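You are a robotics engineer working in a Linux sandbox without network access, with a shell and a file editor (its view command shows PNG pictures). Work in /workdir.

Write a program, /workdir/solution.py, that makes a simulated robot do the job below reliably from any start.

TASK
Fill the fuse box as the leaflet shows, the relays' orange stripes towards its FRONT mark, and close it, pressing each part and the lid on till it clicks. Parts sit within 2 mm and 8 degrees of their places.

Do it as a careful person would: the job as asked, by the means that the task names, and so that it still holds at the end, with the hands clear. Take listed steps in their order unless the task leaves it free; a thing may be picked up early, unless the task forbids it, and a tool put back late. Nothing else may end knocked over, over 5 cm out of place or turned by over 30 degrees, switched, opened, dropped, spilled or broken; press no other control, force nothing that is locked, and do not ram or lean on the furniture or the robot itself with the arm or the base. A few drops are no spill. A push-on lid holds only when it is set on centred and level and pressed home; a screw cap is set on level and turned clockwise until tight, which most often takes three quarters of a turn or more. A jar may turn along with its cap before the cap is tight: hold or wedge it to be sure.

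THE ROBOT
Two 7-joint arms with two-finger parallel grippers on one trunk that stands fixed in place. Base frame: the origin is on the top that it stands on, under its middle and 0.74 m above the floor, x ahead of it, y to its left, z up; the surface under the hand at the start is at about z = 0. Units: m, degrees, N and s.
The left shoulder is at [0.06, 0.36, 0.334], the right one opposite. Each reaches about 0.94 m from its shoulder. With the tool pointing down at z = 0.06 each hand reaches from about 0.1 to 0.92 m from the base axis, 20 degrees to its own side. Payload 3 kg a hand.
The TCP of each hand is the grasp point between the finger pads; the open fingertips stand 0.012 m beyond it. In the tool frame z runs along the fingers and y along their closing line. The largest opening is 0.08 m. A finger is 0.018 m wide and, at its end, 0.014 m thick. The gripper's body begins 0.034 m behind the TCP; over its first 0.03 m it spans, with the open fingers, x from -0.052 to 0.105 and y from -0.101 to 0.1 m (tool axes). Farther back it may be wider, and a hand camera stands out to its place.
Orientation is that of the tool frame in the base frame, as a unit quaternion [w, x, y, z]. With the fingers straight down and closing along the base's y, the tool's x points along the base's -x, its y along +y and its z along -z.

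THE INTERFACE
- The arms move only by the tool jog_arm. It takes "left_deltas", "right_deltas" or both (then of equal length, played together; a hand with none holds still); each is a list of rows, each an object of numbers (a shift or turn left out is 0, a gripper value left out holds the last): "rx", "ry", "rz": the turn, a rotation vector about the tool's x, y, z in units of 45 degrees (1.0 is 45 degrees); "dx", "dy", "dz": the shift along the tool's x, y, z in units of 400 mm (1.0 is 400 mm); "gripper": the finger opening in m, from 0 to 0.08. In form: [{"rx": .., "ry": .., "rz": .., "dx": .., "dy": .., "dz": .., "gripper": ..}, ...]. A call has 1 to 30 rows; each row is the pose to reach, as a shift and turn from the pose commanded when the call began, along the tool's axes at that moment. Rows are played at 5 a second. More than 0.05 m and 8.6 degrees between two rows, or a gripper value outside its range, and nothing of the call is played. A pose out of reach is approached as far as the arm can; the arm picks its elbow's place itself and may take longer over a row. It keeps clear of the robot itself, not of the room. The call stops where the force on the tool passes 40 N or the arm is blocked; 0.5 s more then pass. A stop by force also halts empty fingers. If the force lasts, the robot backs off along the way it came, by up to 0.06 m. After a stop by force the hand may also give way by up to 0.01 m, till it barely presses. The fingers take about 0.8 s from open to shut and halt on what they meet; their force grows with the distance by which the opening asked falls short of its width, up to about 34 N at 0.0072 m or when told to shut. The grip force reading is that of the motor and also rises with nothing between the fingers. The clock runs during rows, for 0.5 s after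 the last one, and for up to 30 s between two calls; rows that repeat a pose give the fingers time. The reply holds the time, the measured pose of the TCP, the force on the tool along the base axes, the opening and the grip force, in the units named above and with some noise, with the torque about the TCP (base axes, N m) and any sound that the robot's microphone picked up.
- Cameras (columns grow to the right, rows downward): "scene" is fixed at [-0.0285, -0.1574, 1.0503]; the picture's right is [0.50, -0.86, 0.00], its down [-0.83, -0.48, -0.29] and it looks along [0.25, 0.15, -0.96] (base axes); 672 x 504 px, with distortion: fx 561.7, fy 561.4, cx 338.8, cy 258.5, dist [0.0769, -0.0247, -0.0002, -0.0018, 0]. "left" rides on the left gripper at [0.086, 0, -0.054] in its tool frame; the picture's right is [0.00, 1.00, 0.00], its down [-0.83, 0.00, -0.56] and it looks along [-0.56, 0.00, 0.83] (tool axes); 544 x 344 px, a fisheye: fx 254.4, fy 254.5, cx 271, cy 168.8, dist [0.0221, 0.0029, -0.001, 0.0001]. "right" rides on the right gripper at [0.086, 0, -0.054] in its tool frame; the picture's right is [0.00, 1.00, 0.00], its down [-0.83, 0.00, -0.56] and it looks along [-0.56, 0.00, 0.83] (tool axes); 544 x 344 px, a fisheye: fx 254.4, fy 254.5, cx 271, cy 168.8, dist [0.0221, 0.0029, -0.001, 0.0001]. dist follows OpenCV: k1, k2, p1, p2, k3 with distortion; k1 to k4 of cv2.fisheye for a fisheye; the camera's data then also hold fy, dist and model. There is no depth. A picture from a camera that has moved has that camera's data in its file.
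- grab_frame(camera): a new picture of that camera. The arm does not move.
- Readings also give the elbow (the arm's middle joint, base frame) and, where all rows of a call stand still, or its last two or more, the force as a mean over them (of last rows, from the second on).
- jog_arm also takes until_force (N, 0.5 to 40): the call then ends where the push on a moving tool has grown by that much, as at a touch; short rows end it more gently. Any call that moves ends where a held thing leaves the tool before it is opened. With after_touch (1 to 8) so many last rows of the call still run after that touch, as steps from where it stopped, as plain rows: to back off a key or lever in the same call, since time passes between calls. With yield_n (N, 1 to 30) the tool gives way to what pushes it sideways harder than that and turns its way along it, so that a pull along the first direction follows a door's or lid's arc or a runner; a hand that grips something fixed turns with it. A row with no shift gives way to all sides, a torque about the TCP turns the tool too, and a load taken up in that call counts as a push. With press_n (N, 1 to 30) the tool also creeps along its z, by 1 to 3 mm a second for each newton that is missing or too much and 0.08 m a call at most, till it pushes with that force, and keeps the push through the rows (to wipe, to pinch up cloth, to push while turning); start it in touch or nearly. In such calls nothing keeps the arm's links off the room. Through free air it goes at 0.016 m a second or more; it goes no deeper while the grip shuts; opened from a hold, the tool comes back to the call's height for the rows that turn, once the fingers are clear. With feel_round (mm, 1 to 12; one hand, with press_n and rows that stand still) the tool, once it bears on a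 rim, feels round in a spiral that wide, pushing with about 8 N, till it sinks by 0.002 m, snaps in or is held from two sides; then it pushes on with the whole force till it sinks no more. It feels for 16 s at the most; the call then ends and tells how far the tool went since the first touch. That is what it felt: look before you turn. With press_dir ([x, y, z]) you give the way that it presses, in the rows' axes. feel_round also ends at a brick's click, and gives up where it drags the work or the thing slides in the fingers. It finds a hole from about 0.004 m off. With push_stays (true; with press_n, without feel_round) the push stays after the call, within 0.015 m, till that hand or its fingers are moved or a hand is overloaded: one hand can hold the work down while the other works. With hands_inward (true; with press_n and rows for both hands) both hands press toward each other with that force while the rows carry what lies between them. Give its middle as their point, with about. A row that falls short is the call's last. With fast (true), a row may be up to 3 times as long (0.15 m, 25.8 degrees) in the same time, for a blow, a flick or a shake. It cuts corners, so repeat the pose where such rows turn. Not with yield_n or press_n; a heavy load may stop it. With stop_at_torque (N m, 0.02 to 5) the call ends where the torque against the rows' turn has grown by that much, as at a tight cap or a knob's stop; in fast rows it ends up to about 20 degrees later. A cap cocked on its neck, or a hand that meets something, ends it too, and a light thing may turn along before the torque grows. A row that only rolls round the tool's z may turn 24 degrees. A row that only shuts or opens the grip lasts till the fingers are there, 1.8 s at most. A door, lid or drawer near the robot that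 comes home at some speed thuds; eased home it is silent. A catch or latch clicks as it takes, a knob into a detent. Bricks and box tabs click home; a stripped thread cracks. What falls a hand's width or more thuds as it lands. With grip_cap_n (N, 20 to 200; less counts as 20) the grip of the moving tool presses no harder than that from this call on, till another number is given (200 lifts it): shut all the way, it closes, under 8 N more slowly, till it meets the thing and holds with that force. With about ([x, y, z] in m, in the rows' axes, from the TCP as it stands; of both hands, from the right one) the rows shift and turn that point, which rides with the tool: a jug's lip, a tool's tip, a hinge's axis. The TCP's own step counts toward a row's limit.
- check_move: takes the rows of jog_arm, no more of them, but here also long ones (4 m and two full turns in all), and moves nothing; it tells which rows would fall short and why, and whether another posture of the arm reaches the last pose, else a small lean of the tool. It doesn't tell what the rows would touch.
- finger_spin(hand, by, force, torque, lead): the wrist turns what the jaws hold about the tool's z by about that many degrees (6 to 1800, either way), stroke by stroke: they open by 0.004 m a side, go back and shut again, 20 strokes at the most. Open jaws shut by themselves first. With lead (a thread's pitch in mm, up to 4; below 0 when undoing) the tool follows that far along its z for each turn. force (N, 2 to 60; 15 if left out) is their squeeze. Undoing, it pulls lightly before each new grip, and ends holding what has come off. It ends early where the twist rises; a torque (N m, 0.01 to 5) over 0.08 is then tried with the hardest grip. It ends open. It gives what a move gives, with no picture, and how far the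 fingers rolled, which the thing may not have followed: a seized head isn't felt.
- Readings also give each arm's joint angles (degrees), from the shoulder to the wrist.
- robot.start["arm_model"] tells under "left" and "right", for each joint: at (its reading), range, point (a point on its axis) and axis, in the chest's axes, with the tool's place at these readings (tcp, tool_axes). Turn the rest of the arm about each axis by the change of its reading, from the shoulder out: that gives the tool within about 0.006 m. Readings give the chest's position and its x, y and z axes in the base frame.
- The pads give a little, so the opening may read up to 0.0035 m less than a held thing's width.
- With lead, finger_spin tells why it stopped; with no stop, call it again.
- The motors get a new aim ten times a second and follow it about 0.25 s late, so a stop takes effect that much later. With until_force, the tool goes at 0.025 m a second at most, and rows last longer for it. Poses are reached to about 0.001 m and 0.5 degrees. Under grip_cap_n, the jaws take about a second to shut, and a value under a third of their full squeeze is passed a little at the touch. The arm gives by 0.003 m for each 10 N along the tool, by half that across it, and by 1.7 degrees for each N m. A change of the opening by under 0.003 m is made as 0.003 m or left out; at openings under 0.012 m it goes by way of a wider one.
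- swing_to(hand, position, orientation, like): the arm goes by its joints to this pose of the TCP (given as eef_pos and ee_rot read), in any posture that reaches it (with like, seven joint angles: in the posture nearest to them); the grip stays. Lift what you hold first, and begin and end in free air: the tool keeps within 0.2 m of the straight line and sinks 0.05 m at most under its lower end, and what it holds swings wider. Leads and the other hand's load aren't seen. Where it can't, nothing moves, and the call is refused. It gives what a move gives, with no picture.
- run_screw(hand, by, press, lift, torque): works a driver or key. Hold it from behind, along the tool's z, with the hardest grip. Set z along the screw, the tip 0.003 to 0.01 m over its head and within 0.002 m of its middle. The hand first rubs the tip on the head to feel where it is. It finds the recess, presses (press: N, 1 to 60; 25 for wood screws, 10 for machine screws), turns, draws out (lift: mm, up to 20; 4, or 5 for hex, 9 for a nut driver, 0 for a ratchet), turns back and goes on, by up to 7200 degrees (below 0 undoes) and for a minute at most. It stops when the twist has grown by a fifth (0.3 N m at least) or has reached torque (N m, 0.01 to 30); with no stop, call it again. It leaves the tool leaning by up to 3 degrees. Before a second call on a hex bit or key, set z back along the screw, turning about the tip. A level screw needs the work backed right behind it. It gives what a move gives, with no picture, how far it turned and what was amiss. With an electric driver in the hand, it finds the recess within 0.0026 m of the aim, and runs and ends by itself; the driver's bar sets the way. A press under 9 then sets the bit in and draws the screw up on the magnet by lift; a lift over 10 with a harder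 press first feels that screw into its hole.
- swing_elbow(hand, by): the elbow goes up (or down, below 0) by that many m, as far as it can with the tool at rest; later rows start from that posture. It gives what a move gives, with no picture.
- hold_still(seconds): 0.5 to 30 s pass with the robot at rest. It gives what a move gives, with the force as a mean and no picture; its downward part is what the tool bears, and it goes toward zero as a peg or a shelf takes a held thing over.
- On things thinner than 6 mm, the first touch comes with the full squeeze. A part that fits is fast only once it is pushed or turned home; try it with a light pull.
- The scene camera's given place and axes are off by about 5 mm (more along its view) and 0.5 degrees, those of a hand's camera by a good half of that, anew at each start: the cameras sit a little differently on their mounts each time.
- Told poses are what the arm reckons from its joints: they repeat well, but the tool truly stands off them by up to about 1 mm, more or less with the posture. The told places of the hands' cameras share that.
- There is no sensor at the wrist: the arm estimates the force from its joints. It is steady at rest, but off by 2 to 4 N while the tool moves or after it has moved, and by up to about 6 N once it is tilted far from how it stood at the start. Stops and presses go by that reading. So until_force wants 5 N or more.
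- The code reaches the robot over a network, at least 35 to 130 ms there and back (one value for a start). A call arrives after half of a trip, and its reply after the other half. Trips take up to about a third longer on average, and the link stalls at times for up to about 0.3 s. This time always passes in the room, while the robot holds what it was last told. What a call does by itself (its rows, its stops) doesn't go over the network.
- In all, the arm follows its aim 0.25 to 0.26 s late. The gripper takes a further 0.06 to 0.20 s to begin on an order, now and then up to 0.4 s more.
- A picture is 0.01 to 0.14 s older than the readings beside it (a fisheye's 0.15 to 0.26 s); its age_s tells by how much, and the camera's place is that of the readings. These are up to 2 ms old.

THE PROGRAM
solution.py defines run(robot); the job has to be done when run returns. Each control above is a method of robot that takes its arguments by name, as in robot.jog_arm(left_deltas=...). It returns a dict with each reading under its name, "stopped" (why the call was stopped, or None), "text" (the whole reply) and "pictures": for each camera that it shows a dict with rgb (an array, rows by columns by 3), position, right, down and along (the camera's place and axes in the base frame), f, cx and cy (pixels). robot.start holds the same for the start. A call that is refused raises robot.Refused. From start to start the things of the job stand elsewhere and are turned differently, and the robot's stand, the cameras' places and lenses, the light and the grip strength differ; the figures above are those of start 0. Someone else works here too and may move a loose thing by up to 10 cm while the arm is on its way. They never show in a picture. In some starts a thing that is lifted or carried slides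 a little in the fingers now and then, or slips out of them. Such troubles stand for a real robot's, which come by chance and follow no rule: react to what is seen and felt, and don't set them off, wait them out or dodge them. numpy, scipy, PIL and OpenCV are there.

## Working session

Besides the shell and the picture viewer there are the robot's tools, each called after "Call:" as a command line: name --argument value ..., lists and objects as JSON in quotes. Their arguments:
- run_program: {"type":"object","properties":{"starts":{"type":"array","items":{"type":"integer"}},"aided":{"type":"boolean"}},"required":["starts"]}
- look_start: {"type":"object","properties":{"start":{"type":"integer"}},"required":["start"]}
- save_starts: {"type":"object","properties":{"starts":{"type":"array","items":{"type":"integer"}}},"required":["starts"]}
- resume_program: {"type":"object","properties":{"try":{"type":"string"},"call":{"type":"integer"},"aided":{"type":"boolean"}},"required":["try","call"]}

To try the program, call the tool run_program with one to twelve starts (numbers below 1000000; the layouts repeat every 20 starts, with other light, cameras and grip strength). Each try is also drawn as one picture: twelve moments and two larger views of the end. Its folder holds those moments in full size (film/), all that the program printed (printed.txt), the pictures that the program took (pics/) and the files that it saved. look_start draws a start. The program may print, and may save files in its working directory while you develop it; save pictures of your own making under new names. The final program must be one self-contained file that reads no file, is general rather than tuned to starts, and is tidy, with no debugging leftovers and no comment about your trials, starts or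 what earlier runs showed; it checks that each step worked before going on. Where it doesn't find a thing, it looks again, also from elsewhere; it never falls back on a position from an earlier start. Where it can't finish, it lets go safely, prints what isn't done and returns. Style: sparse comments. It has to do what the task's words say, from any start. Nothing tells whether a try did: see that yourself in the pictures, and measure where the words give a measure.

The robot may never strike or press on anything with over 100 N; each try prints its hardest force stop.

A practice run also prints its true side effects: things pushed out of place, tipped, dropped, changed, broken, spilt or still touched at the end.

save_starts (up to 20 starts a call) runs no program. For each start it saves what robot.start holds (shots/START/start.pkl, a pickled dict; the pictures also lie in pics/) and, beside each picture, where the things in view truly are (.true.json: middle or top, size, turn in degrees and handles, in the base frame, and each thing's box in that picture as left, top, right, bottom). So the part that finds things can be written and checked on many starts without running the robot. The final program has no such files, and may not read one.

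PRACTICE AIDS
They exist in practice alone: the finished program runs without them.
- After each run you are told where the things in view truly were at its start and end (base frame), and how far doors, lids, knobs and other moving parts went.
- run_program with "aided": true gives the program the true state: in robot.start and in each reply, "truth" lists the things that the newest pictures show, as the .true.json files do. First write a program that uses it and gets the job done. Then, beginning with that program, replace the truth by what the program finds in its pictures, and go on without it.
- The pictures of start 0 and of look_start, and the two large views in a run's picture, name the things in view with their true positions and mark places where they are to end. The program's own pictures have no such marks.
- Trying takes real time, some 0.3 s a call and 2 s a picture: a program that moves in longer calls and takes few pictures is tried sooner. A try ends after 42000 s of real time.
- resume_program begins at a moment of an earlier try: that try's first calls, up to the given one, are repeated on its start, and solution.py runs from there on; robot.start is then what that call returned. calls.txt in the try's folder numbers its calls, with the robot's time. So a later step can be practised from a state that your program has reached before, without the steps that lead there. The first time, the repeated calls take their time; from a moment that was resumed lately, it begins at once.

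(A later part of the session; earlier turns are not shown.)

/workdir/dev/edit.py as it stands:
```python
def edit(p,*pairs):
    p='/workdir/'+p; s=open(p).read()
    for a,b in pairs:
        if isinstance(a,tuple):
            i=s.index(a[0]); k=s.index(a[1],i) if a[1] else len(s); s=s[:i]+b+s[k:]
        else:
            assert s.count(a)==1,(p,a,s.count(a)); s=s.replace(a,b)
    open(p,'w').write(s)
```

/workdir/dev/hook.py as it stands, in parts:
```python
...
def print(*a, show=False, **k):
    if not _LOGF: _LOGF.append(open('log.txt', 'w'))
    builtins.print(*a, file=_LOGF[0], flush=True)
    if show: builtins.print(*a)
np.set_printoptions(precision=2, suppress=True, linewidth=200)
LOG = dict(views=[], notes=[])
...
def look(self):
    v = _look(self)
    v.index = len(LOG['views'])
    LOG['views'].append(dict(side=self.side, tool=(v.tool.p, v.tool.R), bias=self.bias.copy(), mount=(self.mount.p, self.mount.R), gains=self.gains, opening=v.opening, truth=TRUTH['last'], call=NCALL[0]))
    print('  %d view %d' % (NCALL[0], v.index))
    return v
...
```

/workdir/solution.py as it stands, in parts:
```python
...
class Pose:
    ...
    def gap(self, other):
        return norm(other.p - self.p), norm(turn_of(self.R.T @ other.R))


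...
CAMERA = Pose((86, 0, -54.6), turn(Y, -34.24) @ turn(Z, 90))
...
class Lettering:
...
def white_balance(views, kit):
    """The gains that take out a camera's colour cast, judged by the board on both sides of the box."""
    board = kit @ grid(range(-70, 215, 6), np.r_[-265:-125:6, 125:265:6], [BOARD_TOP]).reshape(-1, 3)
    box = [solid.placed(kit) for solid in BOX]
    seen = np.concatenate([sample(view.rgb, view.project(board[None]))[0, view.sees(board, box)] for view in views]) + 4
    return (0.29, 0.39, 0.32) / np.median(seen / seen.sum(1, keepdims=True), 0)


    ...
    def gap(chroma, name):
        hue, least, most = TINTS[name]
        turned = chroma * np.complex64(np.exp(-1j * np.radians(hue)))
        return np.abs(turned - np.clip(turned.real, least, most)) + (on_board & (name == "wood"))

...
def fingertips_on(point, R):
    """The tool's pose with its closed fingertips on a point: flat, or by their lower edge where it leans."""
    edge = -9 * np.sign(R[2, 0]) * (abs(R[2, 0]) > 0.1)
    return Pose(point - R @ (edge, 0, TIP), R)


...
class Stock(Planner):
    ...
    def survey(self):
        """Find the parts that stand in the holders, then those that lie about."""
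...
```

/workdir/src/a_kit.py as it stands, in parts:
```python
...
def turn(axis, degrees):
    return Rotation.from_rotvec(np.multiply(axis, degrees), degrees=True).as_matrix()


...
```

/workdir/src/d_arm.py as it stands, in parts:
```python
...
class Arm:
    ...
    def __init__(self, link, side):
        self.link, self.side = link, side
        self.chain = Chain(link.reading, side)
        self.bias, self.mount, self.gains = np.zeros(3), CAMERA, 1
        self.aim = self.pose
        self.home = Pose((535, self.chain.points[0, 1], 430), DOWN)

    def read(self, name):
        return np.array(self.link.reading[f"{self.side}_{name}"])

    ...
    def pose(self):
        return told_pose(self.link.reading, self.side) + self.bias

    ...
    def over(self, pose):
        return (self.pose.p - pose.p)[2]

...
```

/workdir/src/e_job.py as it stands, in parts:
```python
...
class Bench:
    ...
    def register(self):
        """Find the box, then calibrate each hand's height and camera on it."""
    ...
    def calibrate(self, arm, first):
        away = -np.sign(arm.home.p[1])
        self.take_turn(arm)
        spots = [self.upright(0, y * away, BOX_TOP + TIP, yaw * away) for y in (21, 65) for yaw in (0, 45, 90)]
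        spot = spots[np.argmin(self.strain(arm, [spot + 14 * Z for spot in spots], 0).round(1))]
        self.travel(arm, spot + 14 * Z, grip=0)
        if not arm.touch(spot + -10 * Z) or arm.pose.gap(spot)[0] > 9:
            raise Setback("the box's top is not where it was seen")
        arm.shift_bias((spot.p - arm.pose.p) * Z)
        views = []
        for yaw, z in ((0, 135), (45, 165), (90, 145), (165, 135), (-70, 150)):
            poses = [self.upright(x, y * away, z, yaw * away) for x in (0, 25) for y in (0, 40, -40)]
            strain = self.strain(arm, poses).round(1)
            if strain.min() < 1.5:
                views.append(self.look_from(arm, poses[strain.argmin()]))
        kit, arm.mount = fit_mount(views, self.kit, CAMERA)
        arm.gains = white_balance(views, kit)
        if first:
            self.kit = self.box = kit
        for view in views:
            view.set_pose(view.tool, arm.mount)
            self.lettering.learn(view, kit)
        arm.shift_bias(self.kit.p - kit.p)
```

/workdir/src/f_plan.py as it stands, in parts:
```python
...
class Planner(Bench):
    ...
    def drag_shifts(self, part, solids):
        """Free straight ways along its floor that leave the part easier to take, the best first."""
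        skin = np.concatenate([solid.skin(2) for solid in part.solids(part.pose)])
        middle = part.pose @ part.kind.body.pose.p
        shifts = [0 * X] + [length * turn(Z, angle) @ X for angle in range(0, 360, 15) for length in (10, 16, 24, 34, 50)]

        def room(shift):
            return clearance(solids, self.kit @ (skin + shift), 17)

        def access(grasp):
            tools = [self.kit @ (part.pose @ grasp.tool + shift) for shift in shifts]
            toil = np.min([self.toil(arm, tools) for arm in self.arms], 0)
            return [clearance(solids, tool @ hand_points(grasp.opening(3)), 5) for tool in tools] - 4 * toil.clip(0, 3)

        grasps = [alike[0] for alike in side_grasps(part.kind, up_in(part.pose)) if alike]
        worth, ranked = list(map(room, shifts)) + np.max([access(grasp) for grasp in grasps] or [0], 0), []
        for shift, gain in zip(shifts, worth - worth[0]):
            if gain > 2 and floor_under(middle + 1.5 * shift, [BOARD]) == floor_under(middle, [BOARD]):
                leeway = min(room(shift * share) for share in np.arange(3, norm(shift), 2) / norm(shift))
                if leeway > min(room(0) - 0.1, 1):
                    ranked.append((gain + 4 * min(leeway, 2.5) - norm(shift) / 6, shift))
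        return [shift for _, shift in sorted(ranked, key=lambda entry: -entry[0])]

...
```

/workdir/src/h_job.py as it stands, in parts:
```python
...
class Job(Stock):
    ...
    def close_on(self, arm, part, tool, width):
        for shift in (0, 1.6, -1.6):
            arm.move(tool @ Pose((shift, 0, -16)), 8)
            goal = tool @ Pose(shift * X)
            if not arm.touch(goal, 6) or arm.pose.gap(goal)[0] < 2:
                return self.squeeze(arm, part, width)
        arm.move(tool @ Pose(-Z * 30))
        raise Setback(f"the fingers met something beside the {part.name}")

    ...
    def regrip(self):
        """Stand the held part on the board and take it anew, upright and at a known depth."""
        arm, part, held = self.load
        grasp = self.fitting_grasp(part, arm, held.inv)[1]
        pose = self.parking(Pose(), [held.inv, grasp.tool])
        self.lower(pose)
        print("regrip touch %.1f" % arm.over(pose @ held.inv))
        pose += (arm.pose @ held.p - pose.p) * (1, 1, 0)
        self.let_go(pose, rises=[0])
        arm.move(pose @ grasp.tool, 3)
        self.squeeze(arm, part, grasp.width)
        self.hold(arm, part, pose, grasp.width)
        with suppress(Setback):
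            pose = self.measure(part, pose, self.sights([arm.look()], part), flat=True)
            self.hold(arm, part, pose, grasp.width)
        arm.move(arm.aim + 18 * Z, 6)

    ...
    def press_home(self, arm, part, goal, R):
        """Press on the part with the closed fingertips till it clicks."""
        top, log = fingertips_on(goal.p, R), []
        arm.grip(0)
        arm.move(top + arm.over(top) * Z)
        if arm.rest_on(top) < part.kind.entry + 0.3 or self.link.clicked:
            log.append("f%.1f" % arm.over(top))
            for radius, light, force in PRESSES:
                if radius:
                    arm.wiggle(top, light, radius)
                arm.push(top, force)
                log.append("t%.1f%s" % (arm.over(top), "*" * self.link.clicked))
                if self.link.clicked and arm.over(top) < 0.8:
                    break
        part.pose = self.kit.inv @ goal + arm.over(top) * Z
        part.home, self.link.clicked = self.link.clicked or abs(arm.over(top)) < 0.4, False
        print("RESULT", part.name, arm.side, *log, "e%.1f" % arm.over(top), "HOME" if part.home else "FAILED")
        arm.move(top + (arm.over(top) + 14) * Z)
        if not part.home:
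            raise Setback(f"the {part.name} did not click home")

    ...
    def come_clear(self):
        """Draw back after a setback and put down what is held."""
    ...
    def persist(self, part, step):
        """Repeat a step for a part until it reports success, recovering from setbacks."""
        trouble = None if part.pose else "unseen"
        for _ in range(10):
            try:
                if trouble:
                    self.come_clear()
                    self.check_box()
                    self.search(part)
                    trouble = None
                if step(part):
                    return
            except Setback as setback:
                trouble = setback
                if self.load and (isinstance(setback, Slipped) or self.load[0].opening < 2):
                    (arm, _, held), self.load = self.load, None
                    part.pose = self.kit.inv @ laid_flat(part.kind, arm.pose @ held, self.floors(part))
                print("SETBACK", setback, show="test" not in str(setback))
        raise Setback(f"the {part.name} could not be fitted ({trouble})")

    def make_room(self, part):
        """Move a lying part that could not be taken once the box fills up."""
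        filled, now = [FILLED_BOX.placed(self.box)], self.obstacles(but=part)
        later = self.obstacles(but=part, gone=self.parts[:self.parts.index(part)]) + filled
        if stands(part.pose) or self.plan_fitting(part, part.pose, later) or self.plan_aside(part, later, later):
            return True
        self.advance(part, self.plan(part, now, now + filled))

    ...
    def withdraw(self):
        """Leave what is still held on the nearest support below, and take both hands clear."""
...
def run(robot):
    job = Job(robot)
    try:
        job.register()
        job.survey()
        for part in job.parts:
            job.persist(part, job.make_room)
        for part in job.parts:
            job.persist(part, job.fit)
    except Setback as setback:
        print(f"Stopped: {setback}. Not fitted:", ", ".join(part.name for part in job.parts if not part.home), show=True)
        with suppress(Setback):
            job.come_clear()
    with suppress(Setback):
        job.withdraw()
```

```bash
cd /workdir && cut -c1-190 runs/044_start374/log.txt | grep -v "view \|check " | head -150
```

```text
CHECK 0 advance black lid call 1294
PLAN black lid fit left 0.8
  1296 2362s l jog17 p[ 351.3 -115.4  137. ] r[  0.1   0.1 -90.1] F[2 0 3] w22.3 J[ 72  19 -13 126   7  36 -36]  
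SETBACK the black lid is not where it was seen
  1298 2364s l jog5 p[ 351.7 -115.5  166.4] r[  0.1   0.1 -90. ] F[0 0 2] w22.3 J[ 72  16 -13 125   5  40 -35]  
  1300 2368s l jog17 p[325.6 -61.  178.6] r[ 0.1  0.2 -0.1] F[1 0 2] w80.0 J[ 82   6 -24 137   4  38  55]  
box 19 [-0.19  0.15 -0.12] [ 0.48 -0.11 -0.12]
board [(277, array([-0.25,  0.23, -0.02])), (277, array([-0.26,  0.24, -0.02]))]
CHECK 1 search black lid call 1301
  1303 2374s l jog17 p[351.7 -60.7 119.1] r[ -0.1   0.1 -90.1] F[ 0 -1  1] w80.0 J[ 70  15 -14 135   7  30 -40]  
  1306 2377s l jog10 p[507.4  30.3 216.9] r[ -2.2   0.5 -58.6] F[ 0 -2  1] w80.0 J[ 58  11 -23 124   8  47 -28]  
  1307 2380s l swi0 p[620.8 361.1 429.4] r[ 0.  -0.1  0.1] F[-2  0  2] w80.0 J[ 18   0 -18 105   0  76   0]  
  1308 2381s l jog2 p[620.8 360.7 429.4] r[ 0.1 -0.1  0. ] F[-2 -1  2] w80.0 J[ 18   0 -18 105   0  76   0]  
  1310 2386s r jog20 p[351.  -60.8 119.8] r[ 0.1  0.  -0.2] F[2 1 1] w80.0 J[  5   4  40 153  -6  24  50]  
  1313 2390s r jog17 p[351.6 -60.7 119. ] r[-0.1  0.1 89.8] F[1 3 2] w80.0 J[ -2   5  46 153  -9  24 -38]  
  1316 2394s r jog17 p[350.7 -60.8 119.2] r[  0.2   0.  179.7] F[1 2 1] w80.0 J[ -18    7   61  153  -14   25 -124]  
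measure black lid  q-0.89 rough [ 3.  -0.3 -5.2] [  1.8   0.3 -10.4] fine [ 2.9 -0.4 -5.2] [  2.    0.4 -10.1]
find black lid 4 [6739] (array([97.62,  0.1 , 71.57]), array([0.07, 0.02, 1.  ]), array([ 1.  , -0.02, -0.07]))
CHECK 2 advance black lid call 1317
PLAN black lid fit right 0.8
  1319 2402s r jog18 p[407.3  -4.6 117.6] r[ 2.5  4.1 88.7] F[1 1 0] w22.1 J[  8  18  36 135 -14  35 -34]  
  1321 2405s r jog6 p[405.9 -60.3 117.8] r[ 2.7  3.9 88.8] F[1 2 2] w22.1 J[  2  12  37 143 -10  32 -42]  
  1322 2406s r jog3 p[404.6 -60.  105. ] r[ 2.7  3.9 88.8] F[1 0 1] w22.1 J[  3  14  36 143 -13  30 -40]  
first 0.92
measure black lid  q0.91 rough [-0.9  0.8 -0. ] [-0.6  0.6  0.6] fine [-1.6 -0.3  1.1] [0.9 0.5 0.4]
  1324 2408s r jog3 p[401.6 -60.4  90.2] r[ 2.7  4.2 89.2] F[3 0 2] w22.1 J[  4  16  34 143 -16  28 -38]  
  1325 2411s r jog11 p[401.1 -60.7  78.3] r[ 2.7  4.2 89.2] F[2 1 1] w22.1 J[  5  18  32 143 -18  27 -36] stopped in row 10 (right hand): the force on the tool changed by as much as was aske
  1326 2412s r jog3 p[402.2 -62.8  89.6] r[ 2.7  4.2 89.2] F[ 1  1 -2] w22.1 J[  4  16  34 143 -16  28 -38]  
  1327 2415s r jog11 p[401.6 -62.6  78.4] r[ 2.7  4.2 89.2] F[0 1 2] w22.1 J[  5  18  32 143 -18  27 -37] stopped in row 11 (right hand): the force on the tool changed by as much as was aske
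  1328 2416s r jog3 p[401.5 -59.7  90. ] r[ 2.5  3.6 89.2] F[2 0 0] w22.1 J[  4  16  34 143 -16  28 -38]  
  1329 2418s r jog11 p[400.6 -59.6  78.6] r[ 2.5  3.6 89.2] F[0 1 2] w22.1 J[  5  18  32 143 -18  26 -36] stopped in row 10 (right hand): the force on the tool changed by as much as was aske
  1330 2419s r jog2 p[403.3 -61.2 104.2] r[ 2.7  4.1 89.1] F[1 1 0] w22.1 J[  2  14  36 143 -13  30 -40]  
SETBACK the fingers met something beside the black lid
  1331 2421s r jog5 p[405.8 -60.4 133.4] r[ 2.7  4.1 89.1] F[ 0 -1  0] w22.1 J[  0   9  39 143  -7  34 -44]  
  1333 2423s r jog9 p[ 530.1 -141.5  219.5] r[-1.1  3.6 56.5] F[1 2 0] w22.1 J[ -4   6  30 129  -6  49 -27]  
  1334 2426s r swi0 p[ 620.7 -359.1  429.2] r[0.1 0.  0.1] F[ 2 -1  1] w22.1 J[-16   0  16 105   0  76   0]  
  1335 2427s r jog2 p[ 620.5 -360.6  429.1] r[0.1 0.  0.1] F[ 2 -1  1] w22.1 J[-16   0  16 105   0  76   0]  
  1337 2432s l jog22 p[324.5 -60.3 180. ] r[ 0.1 -0.1  0. ] F[1 1 2] w80.0 J[ 46   5  12 138  -2  38  59]  
box 19 [0.23 0.04 0.02] [ 0.96 -0.31  0.02]
board [(303, array([ 0.35, -0.05, -0.03])), (304, array([ 0.33, -0.05, -0.03]))]
CHECK 3 search black lid call 1338
  1340 2439s l jog17 p[400.2 -61.5 120. ] r[ -0.1  -0.  -90.2] F[1 1 2] w80.0 J[ 35  19  16 129  -9  33 -32]  
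  1343 2442s l jog11 p[547.5  60.3 220.4] r[  2.5  -0.2 -57.1] F[-2  0  3] w80.0 J[ 26  12   6 121  -5  48 -22]  
  1344 2444s l swi0 p[621.  362.1 429.9] r[-0.2  0.   0.2] F[ 1 -1  4] w80.0 J[  9   0 -10 104   0  76   0]  
  1345 2445s l jog2 p[620.9 359.2 429.2] r[-0.1  0.   0. ] F[1 0 4] w80.0 J[  9   0  -9 105   0  76   0]  
  1347 2449s r jog19 p[400.9 -62.5 118. ] r[ 0.1 -0.2 -0.5] F[2 1 1] w79.6 J[  9   9  30 147 -11  26  49]  
  1350 2454s r jog17 p[401.1 -62.6 118.2] r[-0.1  0.1 89.6] F[2 1 0] w79.6 J[ -5  11  44 146 -17  27 -36]  
  1353 2458s r jog17 p[400.5 -62.7 118.5] r[ -0.4   0.4 179.8] F[2 2 0] w79.6 J[ -22   16   59  145  -30   29 -117]  
measure black lid  q0.71 rough [ 0.9 -0.1  0.6] [-0.5  1.8 -0.7] fine [-0.8  0.3  1.1] [-0.4  0.   0.5]
CHECK 4 advance black lid call 1354
PLAN black lid fit left 1.3
  1355 2461s r swi0 p[400.6 -62.7 118.5] r[ -0.4   0.4 179.7] F[2 1 1] w79.6 J[ -14   13   52  146  -23   28 -122]  
  1357 2465s r jog14 p[ 536.9 -160.7  194.9] r[ -4.7   5.8 113.2] F[ 0  2 -1] w79.6 J[-13   9  38 131 -16  45 -78]  
  1358 2467s r swi0 p[ 620.5 -360.2  429. ] r[-0.2  0.  -0.3] F[2 1 0] w79.6 J[-12   0  12 105   0  76   0]  
  1359 2468s r jog2 p[ 620.5 -359.7  429.3] r[0.2 0.  0.3] F[ 2  0 -1] w79.6 J[-12   0  12 105   0  76   0]  
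  1361 2473s l jog23 p[ 401.6 -113.3  119.2] r[ -4.1   2.7 -90.5] F[2 0 0] w22.3 J[ 35  26  19 118  -7  39 -33]  
  1362 2474s l jog2 p[ 404.2 -114.5  121.8] r[ -4.7   2.2 -90. ] F[1 0 0] w22.3 J[ 34  26  19 118  -6  39 -33]  
  1364 2477s l jog6 p[403.9 -59.  120.2] r[ -4.6   2.2 -90. ] F[0 1 2] w22.3 J[ 30  20  20 128  -4  35 -38]  
  1365 2478s l jog3 p[403.1 -59.6 107.3] r[ -4.6   2.2 -90. ] F[1 2 1] w22.3 J[ 30  22  19 128  -5  33 -38]  
first 0.89
measure black lid  q0.88 rough [ 2.5  0.8 -1.7] [1.4 0.2 0.4] fine [ 0.6 -0.2 -1.8] [ 0.4 -0.6  0.3]
  1367 2480s l jog4 p[402.4 -60.3  89.5] r[ -4.6   2.2 -90. ] F[0 1 2] w22.3 J[ 31  24  18 128  -6  31 -37]  
  1368 2483s l jog11 p[401.6 -60.7  78.4] r[ -4.7   2.3 -90. ] F[1 1 4] w22.3 J[ 31  26  18 127  -7  30 -36] stopped in row 11 (left hand): the force on the tool changed by as much as was as
  1369 2484s l jog3 p[402.2 -58.3  89.3] r[ -4.1   2.2 -89.6] F[ 0 -1  1] w22.3 J[ 31  24  18 128  -7  31 -36]  
  1370 2487s l jog11 p[401.7 -58.7  78.5] r[ -4.1   2.2 -89.6] F[0 1 3] w22.3 J[ 32  26  18 128  -7  30 -35] stopped in row 10 (left hand): the force on the tool changed by as much as was as
  1371 2488s l jog3 p[402.4 -61.2  89.5] r[ -4.6   2.3 -90.2] F[1 1 1] w22.3 J[ 31  24  19 127  -6  31 -37]  
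  1372 2490s l jog11 p[401.7 -62.2  78.6] r[ -4.7   2.4 -90.2] F[1 2 4] w22.3 J[ 31  26  18 127  -7  30 -36] stopped in row 10 (left hand): the force on the tool changed by as much as was as
  1373 2491s l jog2 p[403.7 -59.4 103.7] r[ -4.3   1.9 -90. ] F[-1  0  1] w22.3 J[ 30  22  19 128  -6  33 -37]  
SETBACK the fingers met something beside the black lid
  1374 2493s l jog5 p[405.6 -59.  133.3] r[ -4.5   2.  -90. ] F[ 0 -2  1] w22.3 J[ 29  19  20 128  -4  36 -38]  
  1376 2497s l jog17 p[325.4 -60.5 179.4] r[ 0.2  0.  -0.1] F[2 0 0] w80.0 J[ 44   5  14 137  -2  38  59]  
box 19 [ 0.09 -0.04 -0.03] [ 0.72 -0.29 -0.03]
board [(302, array([ 0.05,  0.05, -0.02])), (301, array([ 0.04,  0.05, -0.02]))]
CHECK 5 search black lid call 1377
  1379 2503s l jog17 p[400.1 -61.1 118.9] r[  0.1   0.5 -90.2] F[0 0 3] w80.0 J[ 31  20  20 129 -12  34 -31]  
  1382 2506s l jog11 p[549.1  63.8 217.9] r[  3.5   0.5 -56.9] F[ 1 -2  2] w80.0 J[ 22  12  10 120  -7  48 -20]  
  1383 2508s l swi0 p[621.5 359.8 427.8] r[-0.1  0.  -0.2] F[-1 -1  3] w80.0 J[  5   0  -5 105   0  76   0]  
  1384 2510s l jog2 p[620.3 361.3 431. ] r[-0.1 -0.1  0.3] F[ 0 -2  2] w80.0 J[  5  -1  -6 105   0  76   0]  
  1386 2515s r jog19 p[400.1 -61.4 118.9] r[-0.2 -0.1  0. ] F[2 1 2] w79.6 J[ 13   9  27 146 -10  26  48]  
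  1389 2519s r jog17 p[400.7 -61.  119. ] r[ 0.1  0.1 89.6] F[1 2 0] w79.6 J[  1  10  38 146 -14  27 -38]  
  1392 2524s r jog17 p[400.5 -61.5 118.8] r[  0.2   0.2 179.7] F[2 1 0] w79.6 J[ -16   14   54  146  -25   28 -121]  
measure black lid  q0.73 rough [ 1.3 -0.1  0.9] [-1.2  1.5 -3.8] fine [-0.8 -0.2  1.5] [ 0.3 -0.5  0.2]
CHECK 6 advance black lid call 1393
PLAN black lid fit right 1.3
  1394 2527s r swi0 p[400.6 -61.5 118.9] r[  0.2   0.2 179.7] F[ 1  1 -1] w79.6 J[  -1   10   40  146  -15   27 -128]  
  1396 2531s r jog17 p[403.4  -5.5 118.6] r[ 2.3  3.7 90.2] F[1 0 0] w21.9 J[ 17  15  27 136  -9  34 -39]  
  1398 2533s r jog6 p[403.3 -60.7 119.6] r[ 2.3  3.7 90.2] F[0 2 0] w21.9 J[ 12  10  27 144  -5  31 -46]  
  1399 2534s r jog3 p[402.3 -61.1 106.8] r[ 2.3  3.7 90.2] F[1 0 1] w21.9 J[ 13  12  26 144  -7  29 -45]  
first 0.88
measure black lid  q0.87 rough [2.  1.7 0.3] [-2.6  0.3 -1.8] fine [ 2.8 -0.2  0.3] [ 0.6 -0.4 -1. ]
  1401 2536s r jog3 p[404.4 -61.   91. ] r[ 2.3  3.7 89.3] F[1 0 2] w21.9 J[ 14  15  25 143 -10  27 -42]  
  1402 2539s r jog11 p[403.4 -61.   77. ] r[ 2.4  3.8 89.4] F[0 0 6] w22.1 J[ 15  17  24 143 -12  26 -41]  
  1403 2540s r jog2 p[403.2 -60.3  77.5] r[ 2.   4.1 89.6] F[-2  2  8] w15.0 J[ 15  17  24 143 -12  26 -41]  
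held [1.   0.   4.63] [-0.21 -0.21 90.  ]
  1404 2543s r jog9 p[402.  -61.3  86.5] r[ 2.2  4.2 89.5] F[-3  1 -2] w14.0 J[ 14  15  24 143 -10  27 -42]  
CHECK 7 insert call 1404
  1405 2544s r jog6 p[402.9 -61.4 125.2] r[ 2.   4.1 89.1] F[ 2  0 -3] w13.3 J[ 12   9  27 144  -5  32 -45]  
  1407 2547s r jog7 p[306.4 -60.8 119.5] r[-0.1  0.5 89.8] F[ 3  1 -1] w13.3 J[ 18  -1  33 158   1  23 -40]  
  1408 2548s r jog2 p[305.7 -60.5 101.3] r[-0.1  0.5 89.8] F[0 2 0] w13.3 J[ 18   3  32 158  -6  19 -35]  
insert black lid right labels 24 [ 0.73 -0.28  0.15] [ 1.41 -0.63  0.15] [-0.06 -0.    0.18]
slide 2.8
  1410 2549s r jog2 p[307.1 -60.9  99. ] r[-0.1  0.5 90. ] F[ 0  1 -1] w13.3 J[ 18   4  31 158  -7  19 -34]  
  1411 2551s r jog7 p[306.3 -61.   90.6] r[-0.3  0.4 90. ] F[-4  0 13] w13.3 J[ 18   6  30 158 -11  18 -32]  
offer (0, 0) 1.1
  1412 2553s r jog6 p[305.7 -61.3  89.3] r[-0.3  0.4 89.9] F[-2 -1 18] w13.3 J[ 18   6  30 158 -11  17 -31]  ['heard: snap']
pressed -0.2 True
  1413 2555s r jog7 p[305.7 -61.7 107.9] r[-0.3  0.4 89.9] F[ 2  1 -2] w20.2 J[ 17   2  32 158  -3  20 -37]  
  1414 2556s r jog2 p[305.7 -61.7 107.8] r[-0.3  0.4 89.9] F[ 2  1 -2] w0.0 J[ 17   2  32 158  -3  20 -37]  
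  1415 2558s r jog2 p[306.4 -61.6 108.2] r[-0.3  0.4 89.9] F[ 1  2 -1] w0.0 J[ 17   2  32 158  -3  20 -37]  
  1416 2560s r jog9 p[306.6 -61.7  95.8] r[-0.1  0.3 89.8] F[-1 -2  5] w0.0 J[ 18   5  31 158  -8  18 -34]  
  1417 2561s r jog4 p[306.6 -61.7  95.8] r[-0.1  0.3 89.8] F[-1 -2  5] w0.0 J[ 18   5  31 158  -8  18 -34]  
  1418 2563s r jog6 p[306.6 -61.7  95.7] r[-0.1  0.  89.8] F[-5 -3 28] w0.0 J[ 17   5  31 158  -8  18 -34]  
RESULT black lid right f0.3 t0.2* e0.2 HOME
  1419 2564s r jog2 p[306.3 -61.5 111.5] r[-0.1  0.3 89.9] F[ 1  1 -2] w0.0 J[ 17   1  33 158  -2  21 -38]  
  1421 2566s r jog10 p[ 469.9 -103.8  203.4] r[-0.8  0.2 57.6] F[ 2  4 -2] w0.0 J[  8   0  24 139  -2  41 -24]  
  1422 2568s r swi0 p[ 620.9 -360.3  429.2] r[-0.1  0.2 -0.2] F[0 0 0] w0.0 J[ -7   0   7 104   0  76   0]  
  1423 2569s r jog2 p[ 620.3 -359.8  429. ] r[ 0.2 -0.2 -0.1] F[0 0 0] w0.0 J[ -7  -1   7 105   0  76   0]  
  1425 2570s l jog2 p[620.4 361.4 431. ] r[-0.2 -0.1  0.3] F[ 0 -2  2] w80.0 J[  5   0  -6 104   0  76   0]  
  1427 2576s r jog24 p[304.1 118.5 128.2] r[ 0.1 -0.1 90.2] F[4 2 0] w79.6 J[ 29  20  33 130 -20  34 -14]  
LID [] [306.43 -61.69   0.  ]
real 182 cpu 17 views 24
```

View /workdir/runs/044_start374/film.png

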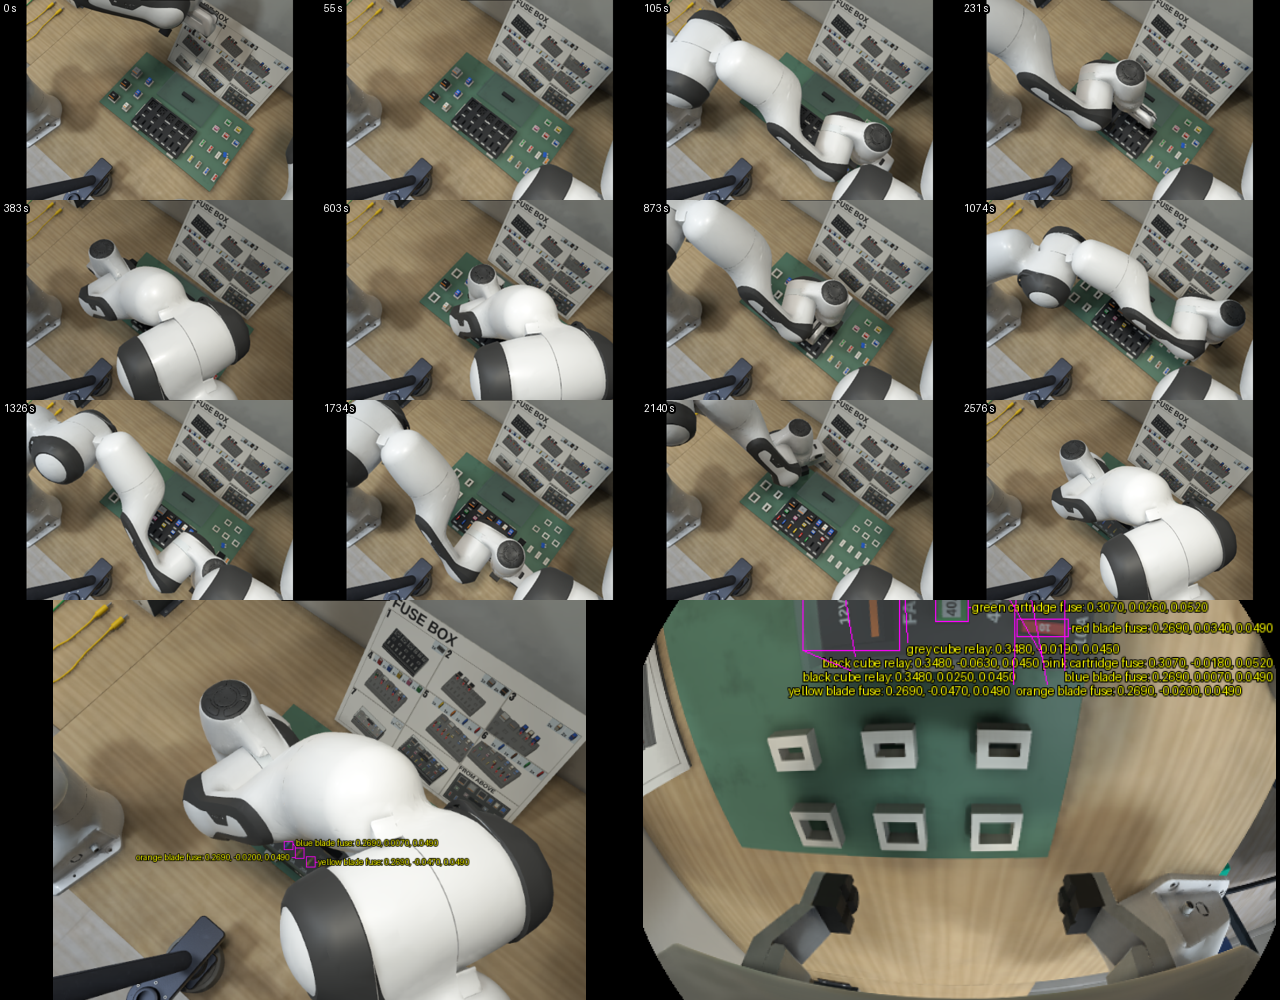

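```bash
cd /workdir && cp -r src dev/src_backup_044 && cat > dev/e1.py <<'EOF'
exec(open('/workdir/dev/edit.py').read())
import re
edit('src/h_job.py',
 ("arm.pose.gap(goal)[0] < 2:\n                return self.squeeze", "arm.pose.gap(goal)[0] < (4.5 if part is self.lid else 2):\n                return self.squeeze"),
 ("        top, log = fingertips_on(goal.p, R), []\n", "        top = fingertips_on(goal.p, R)\n        log = []  #dbg\n"),
 ('log.append("f%.1f" % arm.over(top))', 'log.append("f%.1f" % arm.over(top))  #dbg'),
 ('log.append("t%.1f%s" % (arm.over(top), "*" * self.link.clicked))', 'log.append("t%.1f%s" % (arm.over(top), "*" * self.link.clicked))  #dbg'),
 ('''                print("SETBACK", setback, show="test" not in str(setback))\n''', ''),
 ('''                trouble = setback
''', '''                trouble = setback
                print(f"Setback: {setback}.")
'''),
 ("    def make_room(self, part):", '''    def prepare(self):
        """Calibrate, starting over after a setback, and take stock."""
        for tries_left in (2, 1, 0):
            try:
                self.register()
                return self.survey()
            except Setback:
                if not tries_left:
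                    raise
                self.come_clear()
                self.withdraw()

    def make_room(self, part):'''),
 (("        job.register()\n", "        with suppress(Setback):\n            job.come_clear()"),
  '''        job.prepare()
        for step, part in product((job.make_room, job.fit), job.parts):
            job.persist(part, step)
    except Setback as setback:
        print(f"Stopped: {setback}. Not fitted:", ", ".join(part.name for part in job.parts if not part.home))
'''))
edit('src/e_job.py', ("        arm.gains = white_balance(views, kit)\n", "        arm.gains *= white_balance(views, kit)\n"))
edit('src/d_arm.py', ("np.zeros(3), CAMERA, 1\n", "np.zeros(3), CAMERA, np.ones(3)\n"))
for f in ('c_parts', 'g_find', 'h_job'):
    p = '/workdir/src/%s.py' % f
    L = open(p).read().split('\n')
    L = [l + '  #dbg' if 'print(' in l and 'Setback: ' not in l and 'Stopped: ' not in l and not l.endswith('#dbg') else l for l in L]
    open(p, 'w').write('\n'.join(L))
edit('dev/hook.py', ("    if show: builtins.print(*a)\n", "    if show or (str(a[0]).startswith(('Setback', 'Stopped')) and 'test' not in a[0]): builtins.print(*a)\n"),
     ("gains=self.gains,", "gains=np.copy(self.gains),"))
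EOF
python dev/e1.py
cat > build.sh <<'EOF'
#!/bin/bash
# build.sh [extra dev files...] : sources + extras + logging hook ; build.sh final : sources only
cd /workdir
if [ "$1" = final ]; then cat src/*.py | grep -v '#dbg$' > solution.py; else cat src/*.py "$@" dev/hook.py > solution.py; fi
python -c "import ast;ast.parse(open('solution.py').read())"
EOF
./build.sh final; wc solution.py; grep -n "print\|show=" solution.py; python -m pyflakes solution.py; awk 'length>120 {print FILENAME": "FNR": "length}' solution.py; grep -c '#dbg' src/*.py
python - <<'EOF'
import ast,re
s=open('/workdir/solution.py').read()
t=ast.parse(s)
names=set()
for n in ast.walk(t):
    if isinstance(n,(ast.FunctionDef,ast.ClassDef)): names.add(n.name)
    if isinstance(n,ast.ImportFrom) or isinstance(n,ast.Import):
        for a in n.names: names.add(a.asname or a.name)
for n in t.body:
    if isinstance(n,ast.Assign):
        for x in ast.walk(n.targets[0]):
            if isinstance(x,ast.Name): names.add(x.id)
print([n for n in names if len(re.findall(r'\b'+n+r'\b',s))<2 and not n.startswith('__')])
EOF
```

```text
 1884 11250 91964 solution.py
1830:                print(f"Setback: {setback}.")
1880:        print(f"Stopped: {setback}. Not fitted:", ", ".join(part.name for part in job.parts if not part.home))
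solution.py: 1348: 122
src/a_kit.py:0
src/b_view.py:0
src/c_parts.py:1
src/d_arm.py:0
src/e_job.py:0
src/f_plan.py:0
src/g_find.py:4
src/h_job.py:13
['run']
python3.13: No module named pyflakes
```

```bash
cd /workdir && cat > dev/e1.py <<'EOF'
exec(open('/workdir/dev/edit.py').read())
edit('src/f_plan.py', ("        shifts = [0 * X] + [length * turn(Z, angle) @ X for angle in range(0, 360, 15) for length in (10, 16, 24, 34, 50)]\n",
"        shifts = [0 * X] + [far * turn(Z, angle) @ X for angle in range(0, 360, 15) for far in (10, 16, 24, 34, 50)]\n"))
EOF
python dev/e1.py; ./build.sh && echo ok
```

```text
ok
```

Call:
run_program --starts '[422,430,438,436]'

```text
start 422: the program ran to its end; ended at 1747 s after 855 calls; force stops 0; side effects: none; picture: runs/045_start422/film.png
truly, at the start (base frame, m): black cube relay middle [0.247, 0.275, 0.031], turned -90.0 degrees; grey cube relay middle [0.317, 0.275, 0.031], turned -90.0 degrees; black cube relay middle [0.177, 0.275, 0.031], turned -90.0 degrees; blue micro relay middle [0.317, 0.208, 0.031], turned -90.0 degrees; white micro relay middle [0.177, 0.208, 0.031], turned -90.0 degrees; blue micro relay middle [0.247, 0.208, 0.031], turned -90.0 degrees; green cartridge fuse middle [0.382, -0.142, 0.023], turned -90.0 degrees; pink cartridge fuse middle [0.313, -0.109, 0.018], turned -3.0 degrees; yellow cartridge fuse middle [0.382, -0.188, 0.023], turned -90.0 degrees; blue cartridge fuse middle [0.332, -0.21, 0.023], turned -90.0 degrees; red cartridge fuse middle [0.332, -0.165, 0.023], turned -90.0 degrees; red blade fuse middle [0.271, -0.132, 0.015], turned 136.0 degrees; blue blade fuse middle [0.177, -0.184, 0.023], turned -90.0 degrees; orange blade fuse middle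 [0.252, -0.22, 0.023], turned -90.0 degrees; yellow blade fuse middle [0.177, -0.112, 0.023], turned -90.0 degrees; red blade fuse middle [0.177, -0.22, 0.023], turned -90.0 degrees
truly, at the end (base frame, m): black cube relay middle [0.438, 0.376, 0.014], turned 163.0 degrees; grey cube relay middle [0.317, 0.275, 0.031], turned -90.0 degrees; black cube relay middle [0.177, 0.275, 0.031], turned -90.0 degrees; blue micro relay middle [0.317, 0.208, 0.031], turned -90.0 degrees; white micro relay middle [0.177, 0.208, 0.031], turned -90.0 degrees; blue micro relay middle [0.248, 0.208, 0.031], turned -88.0 degrees; green cartridge fuse middle [0.382, -0.142, 0.023], turned -90.0 degrees; pink cartridge fuse middle [0.313, -0.109, 0.018], turned -3.0 degrees; yellow cartridge fuse middle [0.382, -0.188, 0.023], turned -90.0 degrees; blue cartridge fuse middle [0.332, -0.21, 0.023], turned -90.0 degrees; red cartridge fuse middle [0.332, -0.165, 0.023], turned -90.0 degrees; red blade fuse middle [0.294, -0.137, 0.015], turned 167.0 degrees; blue blade fuse middle [0.177, -0.184, 0.023], turned -90.0 degrees; orange blade fuse middle [0.252, -0.22, 0.023], turned -90.0 degrees; yellow blade fuse middle [0.177, -0.112, 0.023], turned -90.0 degrees; red blade fuse middle [0.177, -0.22, 0.023], turned -90.0 degrees
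Setback: a part slipped out of the fingers.
Setback: a part slipped out of the fingers.
Setback: the black cube relay is nowhere to be seen.
Setback: the black cube relay is nowhere to be seen.
Setback: the black cube relay is nowhere to be seen.
Setback: the black cube relay is nowhere to be seen.
Setback: the black cube relay is nowhere to be seen.
Setback: the black cube relay is nowhere to be seen.
Setback: the black cube relay is nowhere to be seen.
Setback: the black cube relay is nowhere to be seen.
Stopped: the black cube relay could not be fitted (the black cube relay is nowhere to be seen). Not fitted: black cube relay, grey cube relay, black cube relay, blue micro relay, white micro relay, blue micro relay, green cartridge fuse, pink cartridge fuse, yellow cartridge fuse, blue cartridge fuse, red cartridge fuse, red blade fuse, blue blade fuse, orange blade fuse, yellow blade fuse, red blade fuse, green blade fuse, brown blade fuse, blue blade fuse, black lid
real 1265 cpu 193 views 207

start 430: the program ran to its end; ended at 1360 s after 794 calls; force stops 2, the hardest at 40 N; side effects: none; picture: runs/045_start430/film.png
truly, at the start (base frame, m): black cube relay middle [0.347, 0.325, 0.031], turned -90.0 degrees; grey cube relay middle [0.417, 0.325, 0.031], turned -90.0 degrees; black cube relay middle [0.277, 0.325, 0.031], turned -90.0 degrees; blue micro relay middle [0.417, 0.258, 0.031], turned -90.0 degrees; white micro relay middle [0.277, 0.258, 0.031], turned -90.0 degrees; blue micro relay middle [0.347, 0.258, 0.031], turned -90.0 degrees; green cartridge fuse middle [0.482, -0.092, 0.023], turned -90.0 degrees; pink cartridge fuse middle [0.414, -0.052, 0.018], turned -69.0 degrees; yellow cartridge fuse middle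 [0.482, -0.138, 0.023], turned -90.0 degrees; blue cartridge fuse middle [0.432, -0.16, 0.023], turned -90.0 degrees; red cartridge fuse middle [0.432, -0.115, 0.023], turned -90.0 degrees; red blade fuse middle [0.352, -0.098, 0.023], turned -90.0 degrees; blue blade fuse middle [0.277, -0.134, 0.023], turned -90.0 degrees; orange blade fuse middle [0.352, -0.17, 0.023], turned -90.0 degrees; yellow blade fuse middle [0.277, -0.062, 0.023], turned -90.0 degrees; red blade fuse middle [0.277, -0.17, 0.023], turned -90.0 degrees
truly, at the end (base frame, m): black cube relay middle [0.348, 0.088, 0.045], turned -90.0 degrees; grey cube relay middle [0.348, 0.132, 0.045], turned -90.0 degrees; black cube relay middle [0.348, 0.176, 0.045], turned -90.0 degrees; blue micro relay middle [0.348, -0.004, 0.045], turned -89.0 degrees; white micro relay middle [0.348, 0.024, 0.045], turned -90.0 degrees; blue micro relay middle [0.348, 0.052, 0.045], turned -90.0 degrees; green cartridge fuse middle [0.307, 0.177, 0.052], turned -89.0 degrees; pink cartridge fuse middle [0.307, 0.133, 0.052], turned 90.0 degrees; yellow cartridge fuse middle [0.307, 0.09, 0.052], turned 90.0 degrees; blue cartridge fuse middle [0.307, 0.047, 0.052], turned -90.0 degrees; red cartridge fuse middle [0.307, 0.004, 0.052], turned -90.0 degrees; red blade fuse middle [0.269, 0.185, 0.049], turned -90.0 degrees; blue blade fuse middle [0.269, -0.004, 0.049], turned -90.0 degrees; orange blade fuse middle [0.269, 0.131, 0.049], turned -90.0 degrees; yellow blade fuse middle [0.269, 0.104, 0.049], turned -90.0 degrees; red blade fuse middle [0.269, 0.077, 0.049], turned -90.0 degrees
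Setback: a part slipped out of the fingers.
real 1716 cpu 124 views 95

start 438: the program ran to its end; ended at 1716 s after 962 calls; force stops 3, the hardest at 45 N; side effects: none; picture: runs/045_start438/film.png
truly, at the start (base frame, m): black cube relay middle [0.347, 0.325, 0.031], turned -90.0 degrees; grey cube relay middle [0.417, 0.325, 0.031], turned -90.0 degrees; black cube relay middle [0.277, 0.325, 0.031], turned -90.0 degrees; blue micro relay middle [0.417, 0.258, 0.031], turned -90.0 degrees; white micro relay middle [0.277, 0.258, 0.031], turned -90.0 degrees; blue micro relay middle [0.347, 0.258, 0.031], turned -90.0 degrees; green cartridge fuse middle [0.482, -0.092, 0.023], turned -90.0 degrees; pink cartridge fuse middle [0.432, -0.07, 0.023], turned -90.0 degrees; yellow cartridge fuse middle [0.482, -0.138, 0.023], turned -90.0 degrees; blue cartridge fuse middle [0.432, -0.16, 0.023], turned -90.0 degrees; red cartridge fuse middle [0.432, -0.115, 0.023], turned -90.0 degrees; red blade fuse middle [0.352, -0.098, 0.023], turned -90.0 degrees; blue blade fuse middle [0.277, -0.134, 0.023], turned -90.0 degrees; orange blade fuse middle [0.368, -0.197, 0.009], turned -150.0 degrees; yellow blade fuse middle [0.291, -0.042, 0.015], turned -80.0 degrees; red blade fuse middle [0.277, -0.17, 0.023], turned -90.0 degrees
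truly, at the end (base frame, m): black cube relay middle [0.347, 0.088, 0.045], turned -90.0 degrees; grey cube relay middle [0.347, 0.132, 0.045], turned -90.0 degrees; black cube relay middle [0.347, 0.176, 0.045], turned -91.0 degrees; blue micro relay middle [0.347, -0.004, 0.045], turned -90.0 degrees; white micro relay middle [0.347, 0.024, 0.045], turned -90.0 degrees; blue micro relay middle [0.347, 0.052, 0.045], turned -90.0 degrees; green cartridge fuse middle [0.306, 0.177, 0.052], turned -90.0 degrees; pink cartridge fuse middle [0.306, 0.134, 0.052], turned -90.0 degrees; yellow cartridge fuse middle [0.306, 0.091, 0.052], turned -90.0 degrees; blue cartridge fuse middle [0.306, 0.047, 0.052], turned -90.0 degrees; red cartridge fuse middle [0.306, 0.004, 0.052], turned -90.0 degrees; red blade fuse middle [0.269, 0.185, 0.049], turned -90.0 degrees; blue blade fuse middle [0.277, -0.134, 0.023], turned -90.0 degrees; orange blade fuse middle [0.518, 0.252, 0.015], turned 8.0 degrees; yellow blade fuse middle [0.314, -0.081, 0.015], turned -174.0 degrees; red blade fuse middle [0.277, -0.17, 0.023], turned -90.0 degrees
Setback: a part slipped out of the fingers.
Setback: the fingers did not close on the orange blade fuse.
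Setback: the fingers did not close on the orange blade fuse.
Setback: the fingers did not close on the orange blade fuse.
Setback: the fingers did not close on the orange blade fuse.
Setback: the fingers did not close on the orange blade fuse.
Setback: the fingers did not close on the orange blade fuse.
Setback: the fingers did not close on the orange blade fuse.
Setback: the fingers did not close on the orange blade fuse.
Setback: the fingers did not close on the orange blade fuse.
Setback: the fingers did not close on the orange blade fuse.
Stopped: the orange blade fuse could not be fitted (the fingers did not close on the orange blade fuse). Not fitted: orange blade fuse, yellow blade fuse, red blade fuse, green blade fuse, brown blade fuse, blue blade fuse, black lid
real 1730 cpu 290 views 149

start 436: the program ran to its end; ended at 1962 s after 1893 calls; force stops 2, the hardest at 40 N; side effects: none; picture: runs/045_start436/film.png
truly, at the start (base frame, m): black cube relay middle [0.347, 0.275, 0.031], turned -90.0 degrees; grey cube relay middle [0.417, 0.275, 0.031], turned -90.0 degrees; black cube relay middle [0.277, 0.275, 0.031], turned -90.0 degrees; blue micro relay middle [0.405, 0.234, 0.02], turned -14.0 degrees; white micro relay middle [0.277, 0.208, 0.031], turned -90.0 degrees; blue micro relay middle [0.347, 0.208, 0.031], turned -90.0 degrees; green cartridge fuse middle [0.482, -0.142, 0.023], turned -90.0 degrees; pink cartridge fuse middle [0.432, -0.12, 0.023], turned -90.0 degrees; yellow cartridge fuse middle [0.482, -0.188, 0.023], turned -90.0 degrees; blue cartridge fuse middle [0.432, -0.21, 0.023], turned -90.0 degrees; red cartridge fuse middle [0.432, -0.165, 0.023], turned -90.0 degrees; red blade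 fuse middle [0.352, -0.148, 0.023], turned -90.0 degrees; blue blade fuse middle [0.292, -0.168, 0.015], turned -112.0 degrees; orange blade fuse middle [0.352, -0.22, 0.023], turned -90.0 degrees; yellow blade fuse middle [0.277, -0.112, 0.023], turned -90.0 degrees; red blade fuse middle [0.304, -0.222, 0.015], turned 3.0 degrees
truly, at the end (base frame, m): black cube relay middle [0.348, 0.038, 0.045], turned -90.0 degrees; grey cube relay middle [0.348, 0.082, 0.045], turned -90.0 degrees; black cube relay middle [0.348, 0.126, 0.045], turned -90.0 degrees; blue micro relay middle [0.348, -0.054, 0.045], turned -90.0 degrees; white micro relay middle [0.348, -0.026, 0.045], turned -90.0 degrees; blue micro relay middle [0.348, 0.002, 0.045], turned -90.0 degrees; green cartridge fuse middle [0.307, 0.126, 0.052], turned -90.0 degrees; pink cartridge fuse middle [0.307, 0.083, 0.052], turned -90.0 degrees; yellow cartridge fuse middle [0.307, 0.04, 0.052], turned -90.0 degrees; blue cartridge fuse middle [0.307, -0.003, 0.052], turned -90.0 degrees; red cartridge fuse middle [0.307, -0.046, 0.052], turned -90.0 degrees; red blade fuse middle [0.27, 0.134, 0.049], turned -90.0 degrees; blue blade fuse middle [0.269, -0.055, 0.049], turned 90.0 degrees; orange blade fuse middle [0.269, 0.08, 0.049], turned -90.0 degrees; yellow blade fuse middle [0.269, 0.053, 0.049], turned -90.0 degrees; red blade fuse middle [0.269, 0.026, 0.049], turned -90.0 degrees
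Setback: the right hand fell short.
Setback: the green blade fuse is nowhere to be seen.
Setback: the green blade fuse is nowhere to be seen.
Setback: the green blade fuse is nowhere to be seen.
Setback: the green blade fuse is nowhere to be seen.
Setback: the green blade fuse is nowhere to be seen.
real 2323 cpu 352 views 138
```

```bash
cd /workdir && ls runs | tail -5 && grep -n "CHECK\|Setback\|PLAN\|find \|RESULT\|measure\|REFUSED" runs/045_start422/log.txt | cut -c1-200 | head -70
```

```text
044_start374
045_start422
045_start430
045_start436
045_start438
34:CHECK 0 survey call 45
67:find pink cartridge fuse 12 [3719] (array([ 107.03, -159.98,   18.  ]), array([-0.06, -1.  ,  0.  ]), array([-0.,  0., -1.]))
68:find red blade fuse 12 [2694] (array([  71.92, -178.98,   14.5 ]), array([ 0.68, -0.73,  0.  ]), array([0.73, 0.68, 0.  ]))
69:CHECK 1 advance red blade fuse call 90
70:PLAN red blade fuse drag left 0.3
82:measure red blade fuse flat q0.88 rough [ 0.1 -0.3 -0. ] [ 0.   0.  -0.6] fine [ 0.3 -0.2 -0. ] [-0.  -0.  -0.1]
97:CHECK 2 search red blade fuse call 116
112:measure red blade fuse  q0.83 rough [0.6 2.  0.4] [-0.2 -0.8 -0.6] fine [ 0.7  2.1 -0.3] [-0.9 -0.9 -0.1]
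113:CHECK 3 advance black cube relay call 135
114:PLAN black cube relay fit right 0.9
125:measure black cube relay flat q0.90 rough [ 0.   0.2 -0. ] [-0.   0.  -0.9] fine [-0.   0.2 -0. ] [-0.   0.   0.2]
132:CHECK 4 insert call 150
135:  REFUSED a part slipped out of the fingers
136:Setback: a part slipped out of the fingers.
142:CHECK 5 search black cube relay call 158
153:measure black cube relay  q-0.86 rough [-3.5 -2.8 -3.5] [-1.2 -0.1 -0.7] fine [-3.9 -1.7 -3.5] [ 0.5 -1.5 -1.8]
154:find black cube relay 4 [5446] (array([ 97.17, 151.99,  26.  ]), array([ 0.4 ,  0.92, -0.  ]), array([ 0.92, -0.4 ,  0.  ]))
155:CHECK 6 advance black cube relay call 172
156:PLAN black cube relay pass left 2.2
167:measure black cube relay flat q0.68 rough [ 0.5 -0.4 -0. ] [-0.  -0.  -1.2] fine [ 0.6  0.6 -0. ] [-0.   0.  -1.3]
173:CHECK 7 hand_over call 187
184:measure black cube relay  q0.46 rough [3.7 4.5 1.9] [-3.9  0.5  6.5] fine [3.4 4.2 1.9] [-8.4  3.1  8.2]
194:CHECK 8 regrip call 207
195:  REFUSED a part slipped out of the fingers
196:Setback: a part slipped out of the fingers.
202:CHECK 9 search black cube relay call 213
215:measure black cube relay  q-0.99 rough [-0.4  4.3 -4.3] [ 0.5 -0.9 19.7] fine [-0.3  5.5 -5. ] [ 0.4 -1.4 20.7]
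216:find black cube relay 4 [] None
217:measure black cube relay  q-0.99 rough [-0.4  4.3 -4.3] [ 0.5 -0.9 19.7] fine [-0.3  5.5 -5. ] [ 0.4 -1.4 20.7]
261:find black cube relay 4 [] None
273:find black cube relay 4 [] None
274:Setback: the black cube relay is nowhere to be seen.
280:CHECK 10 search black cube relay call 311
323:find black cube relay 4 [] None
337:find black cube relay 4 [] None
338:Setback: the black cube relay is nowhere to be seen.
344:CHECK 11 search black cube relay call 392
385:find black cube relay 4 [] None
398:find black cube relay 4 [] None
408:find black cube relay 4 [] None
409:Setback: the black cube relay is nowhere to be seen.
415:CHECK 12 search black cube relay call 483
457:find black cube relay 4 [] None
458:Setback: the black cube relay is nowhere to be seen.
467:CHECK 13 search black cube relay call 549
509:find black cube relay 4 [] None
523:find black cube relay 4 [] None
524:Setback: the black cube relay is nowhere to be seen.
530:CHECK 14 search black cube relay call 629
571:find black cube relay 4 [] None
585:find black cube relay 4 [] None
586:Setback: the black cube relay is nowhere to be seen.
592:CHECK 15 search black cube relay call 708
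634:find black cube relay 4 [] None
649:find black cube relay 4 [] None
650:Setback: the black cube relay is nowhere to be seen.
657:CHECK 16 search black cube relay call 790
699:find black cube relay 4 [] None
700:Setback: the black cube relay is nowhere to be seen.
```

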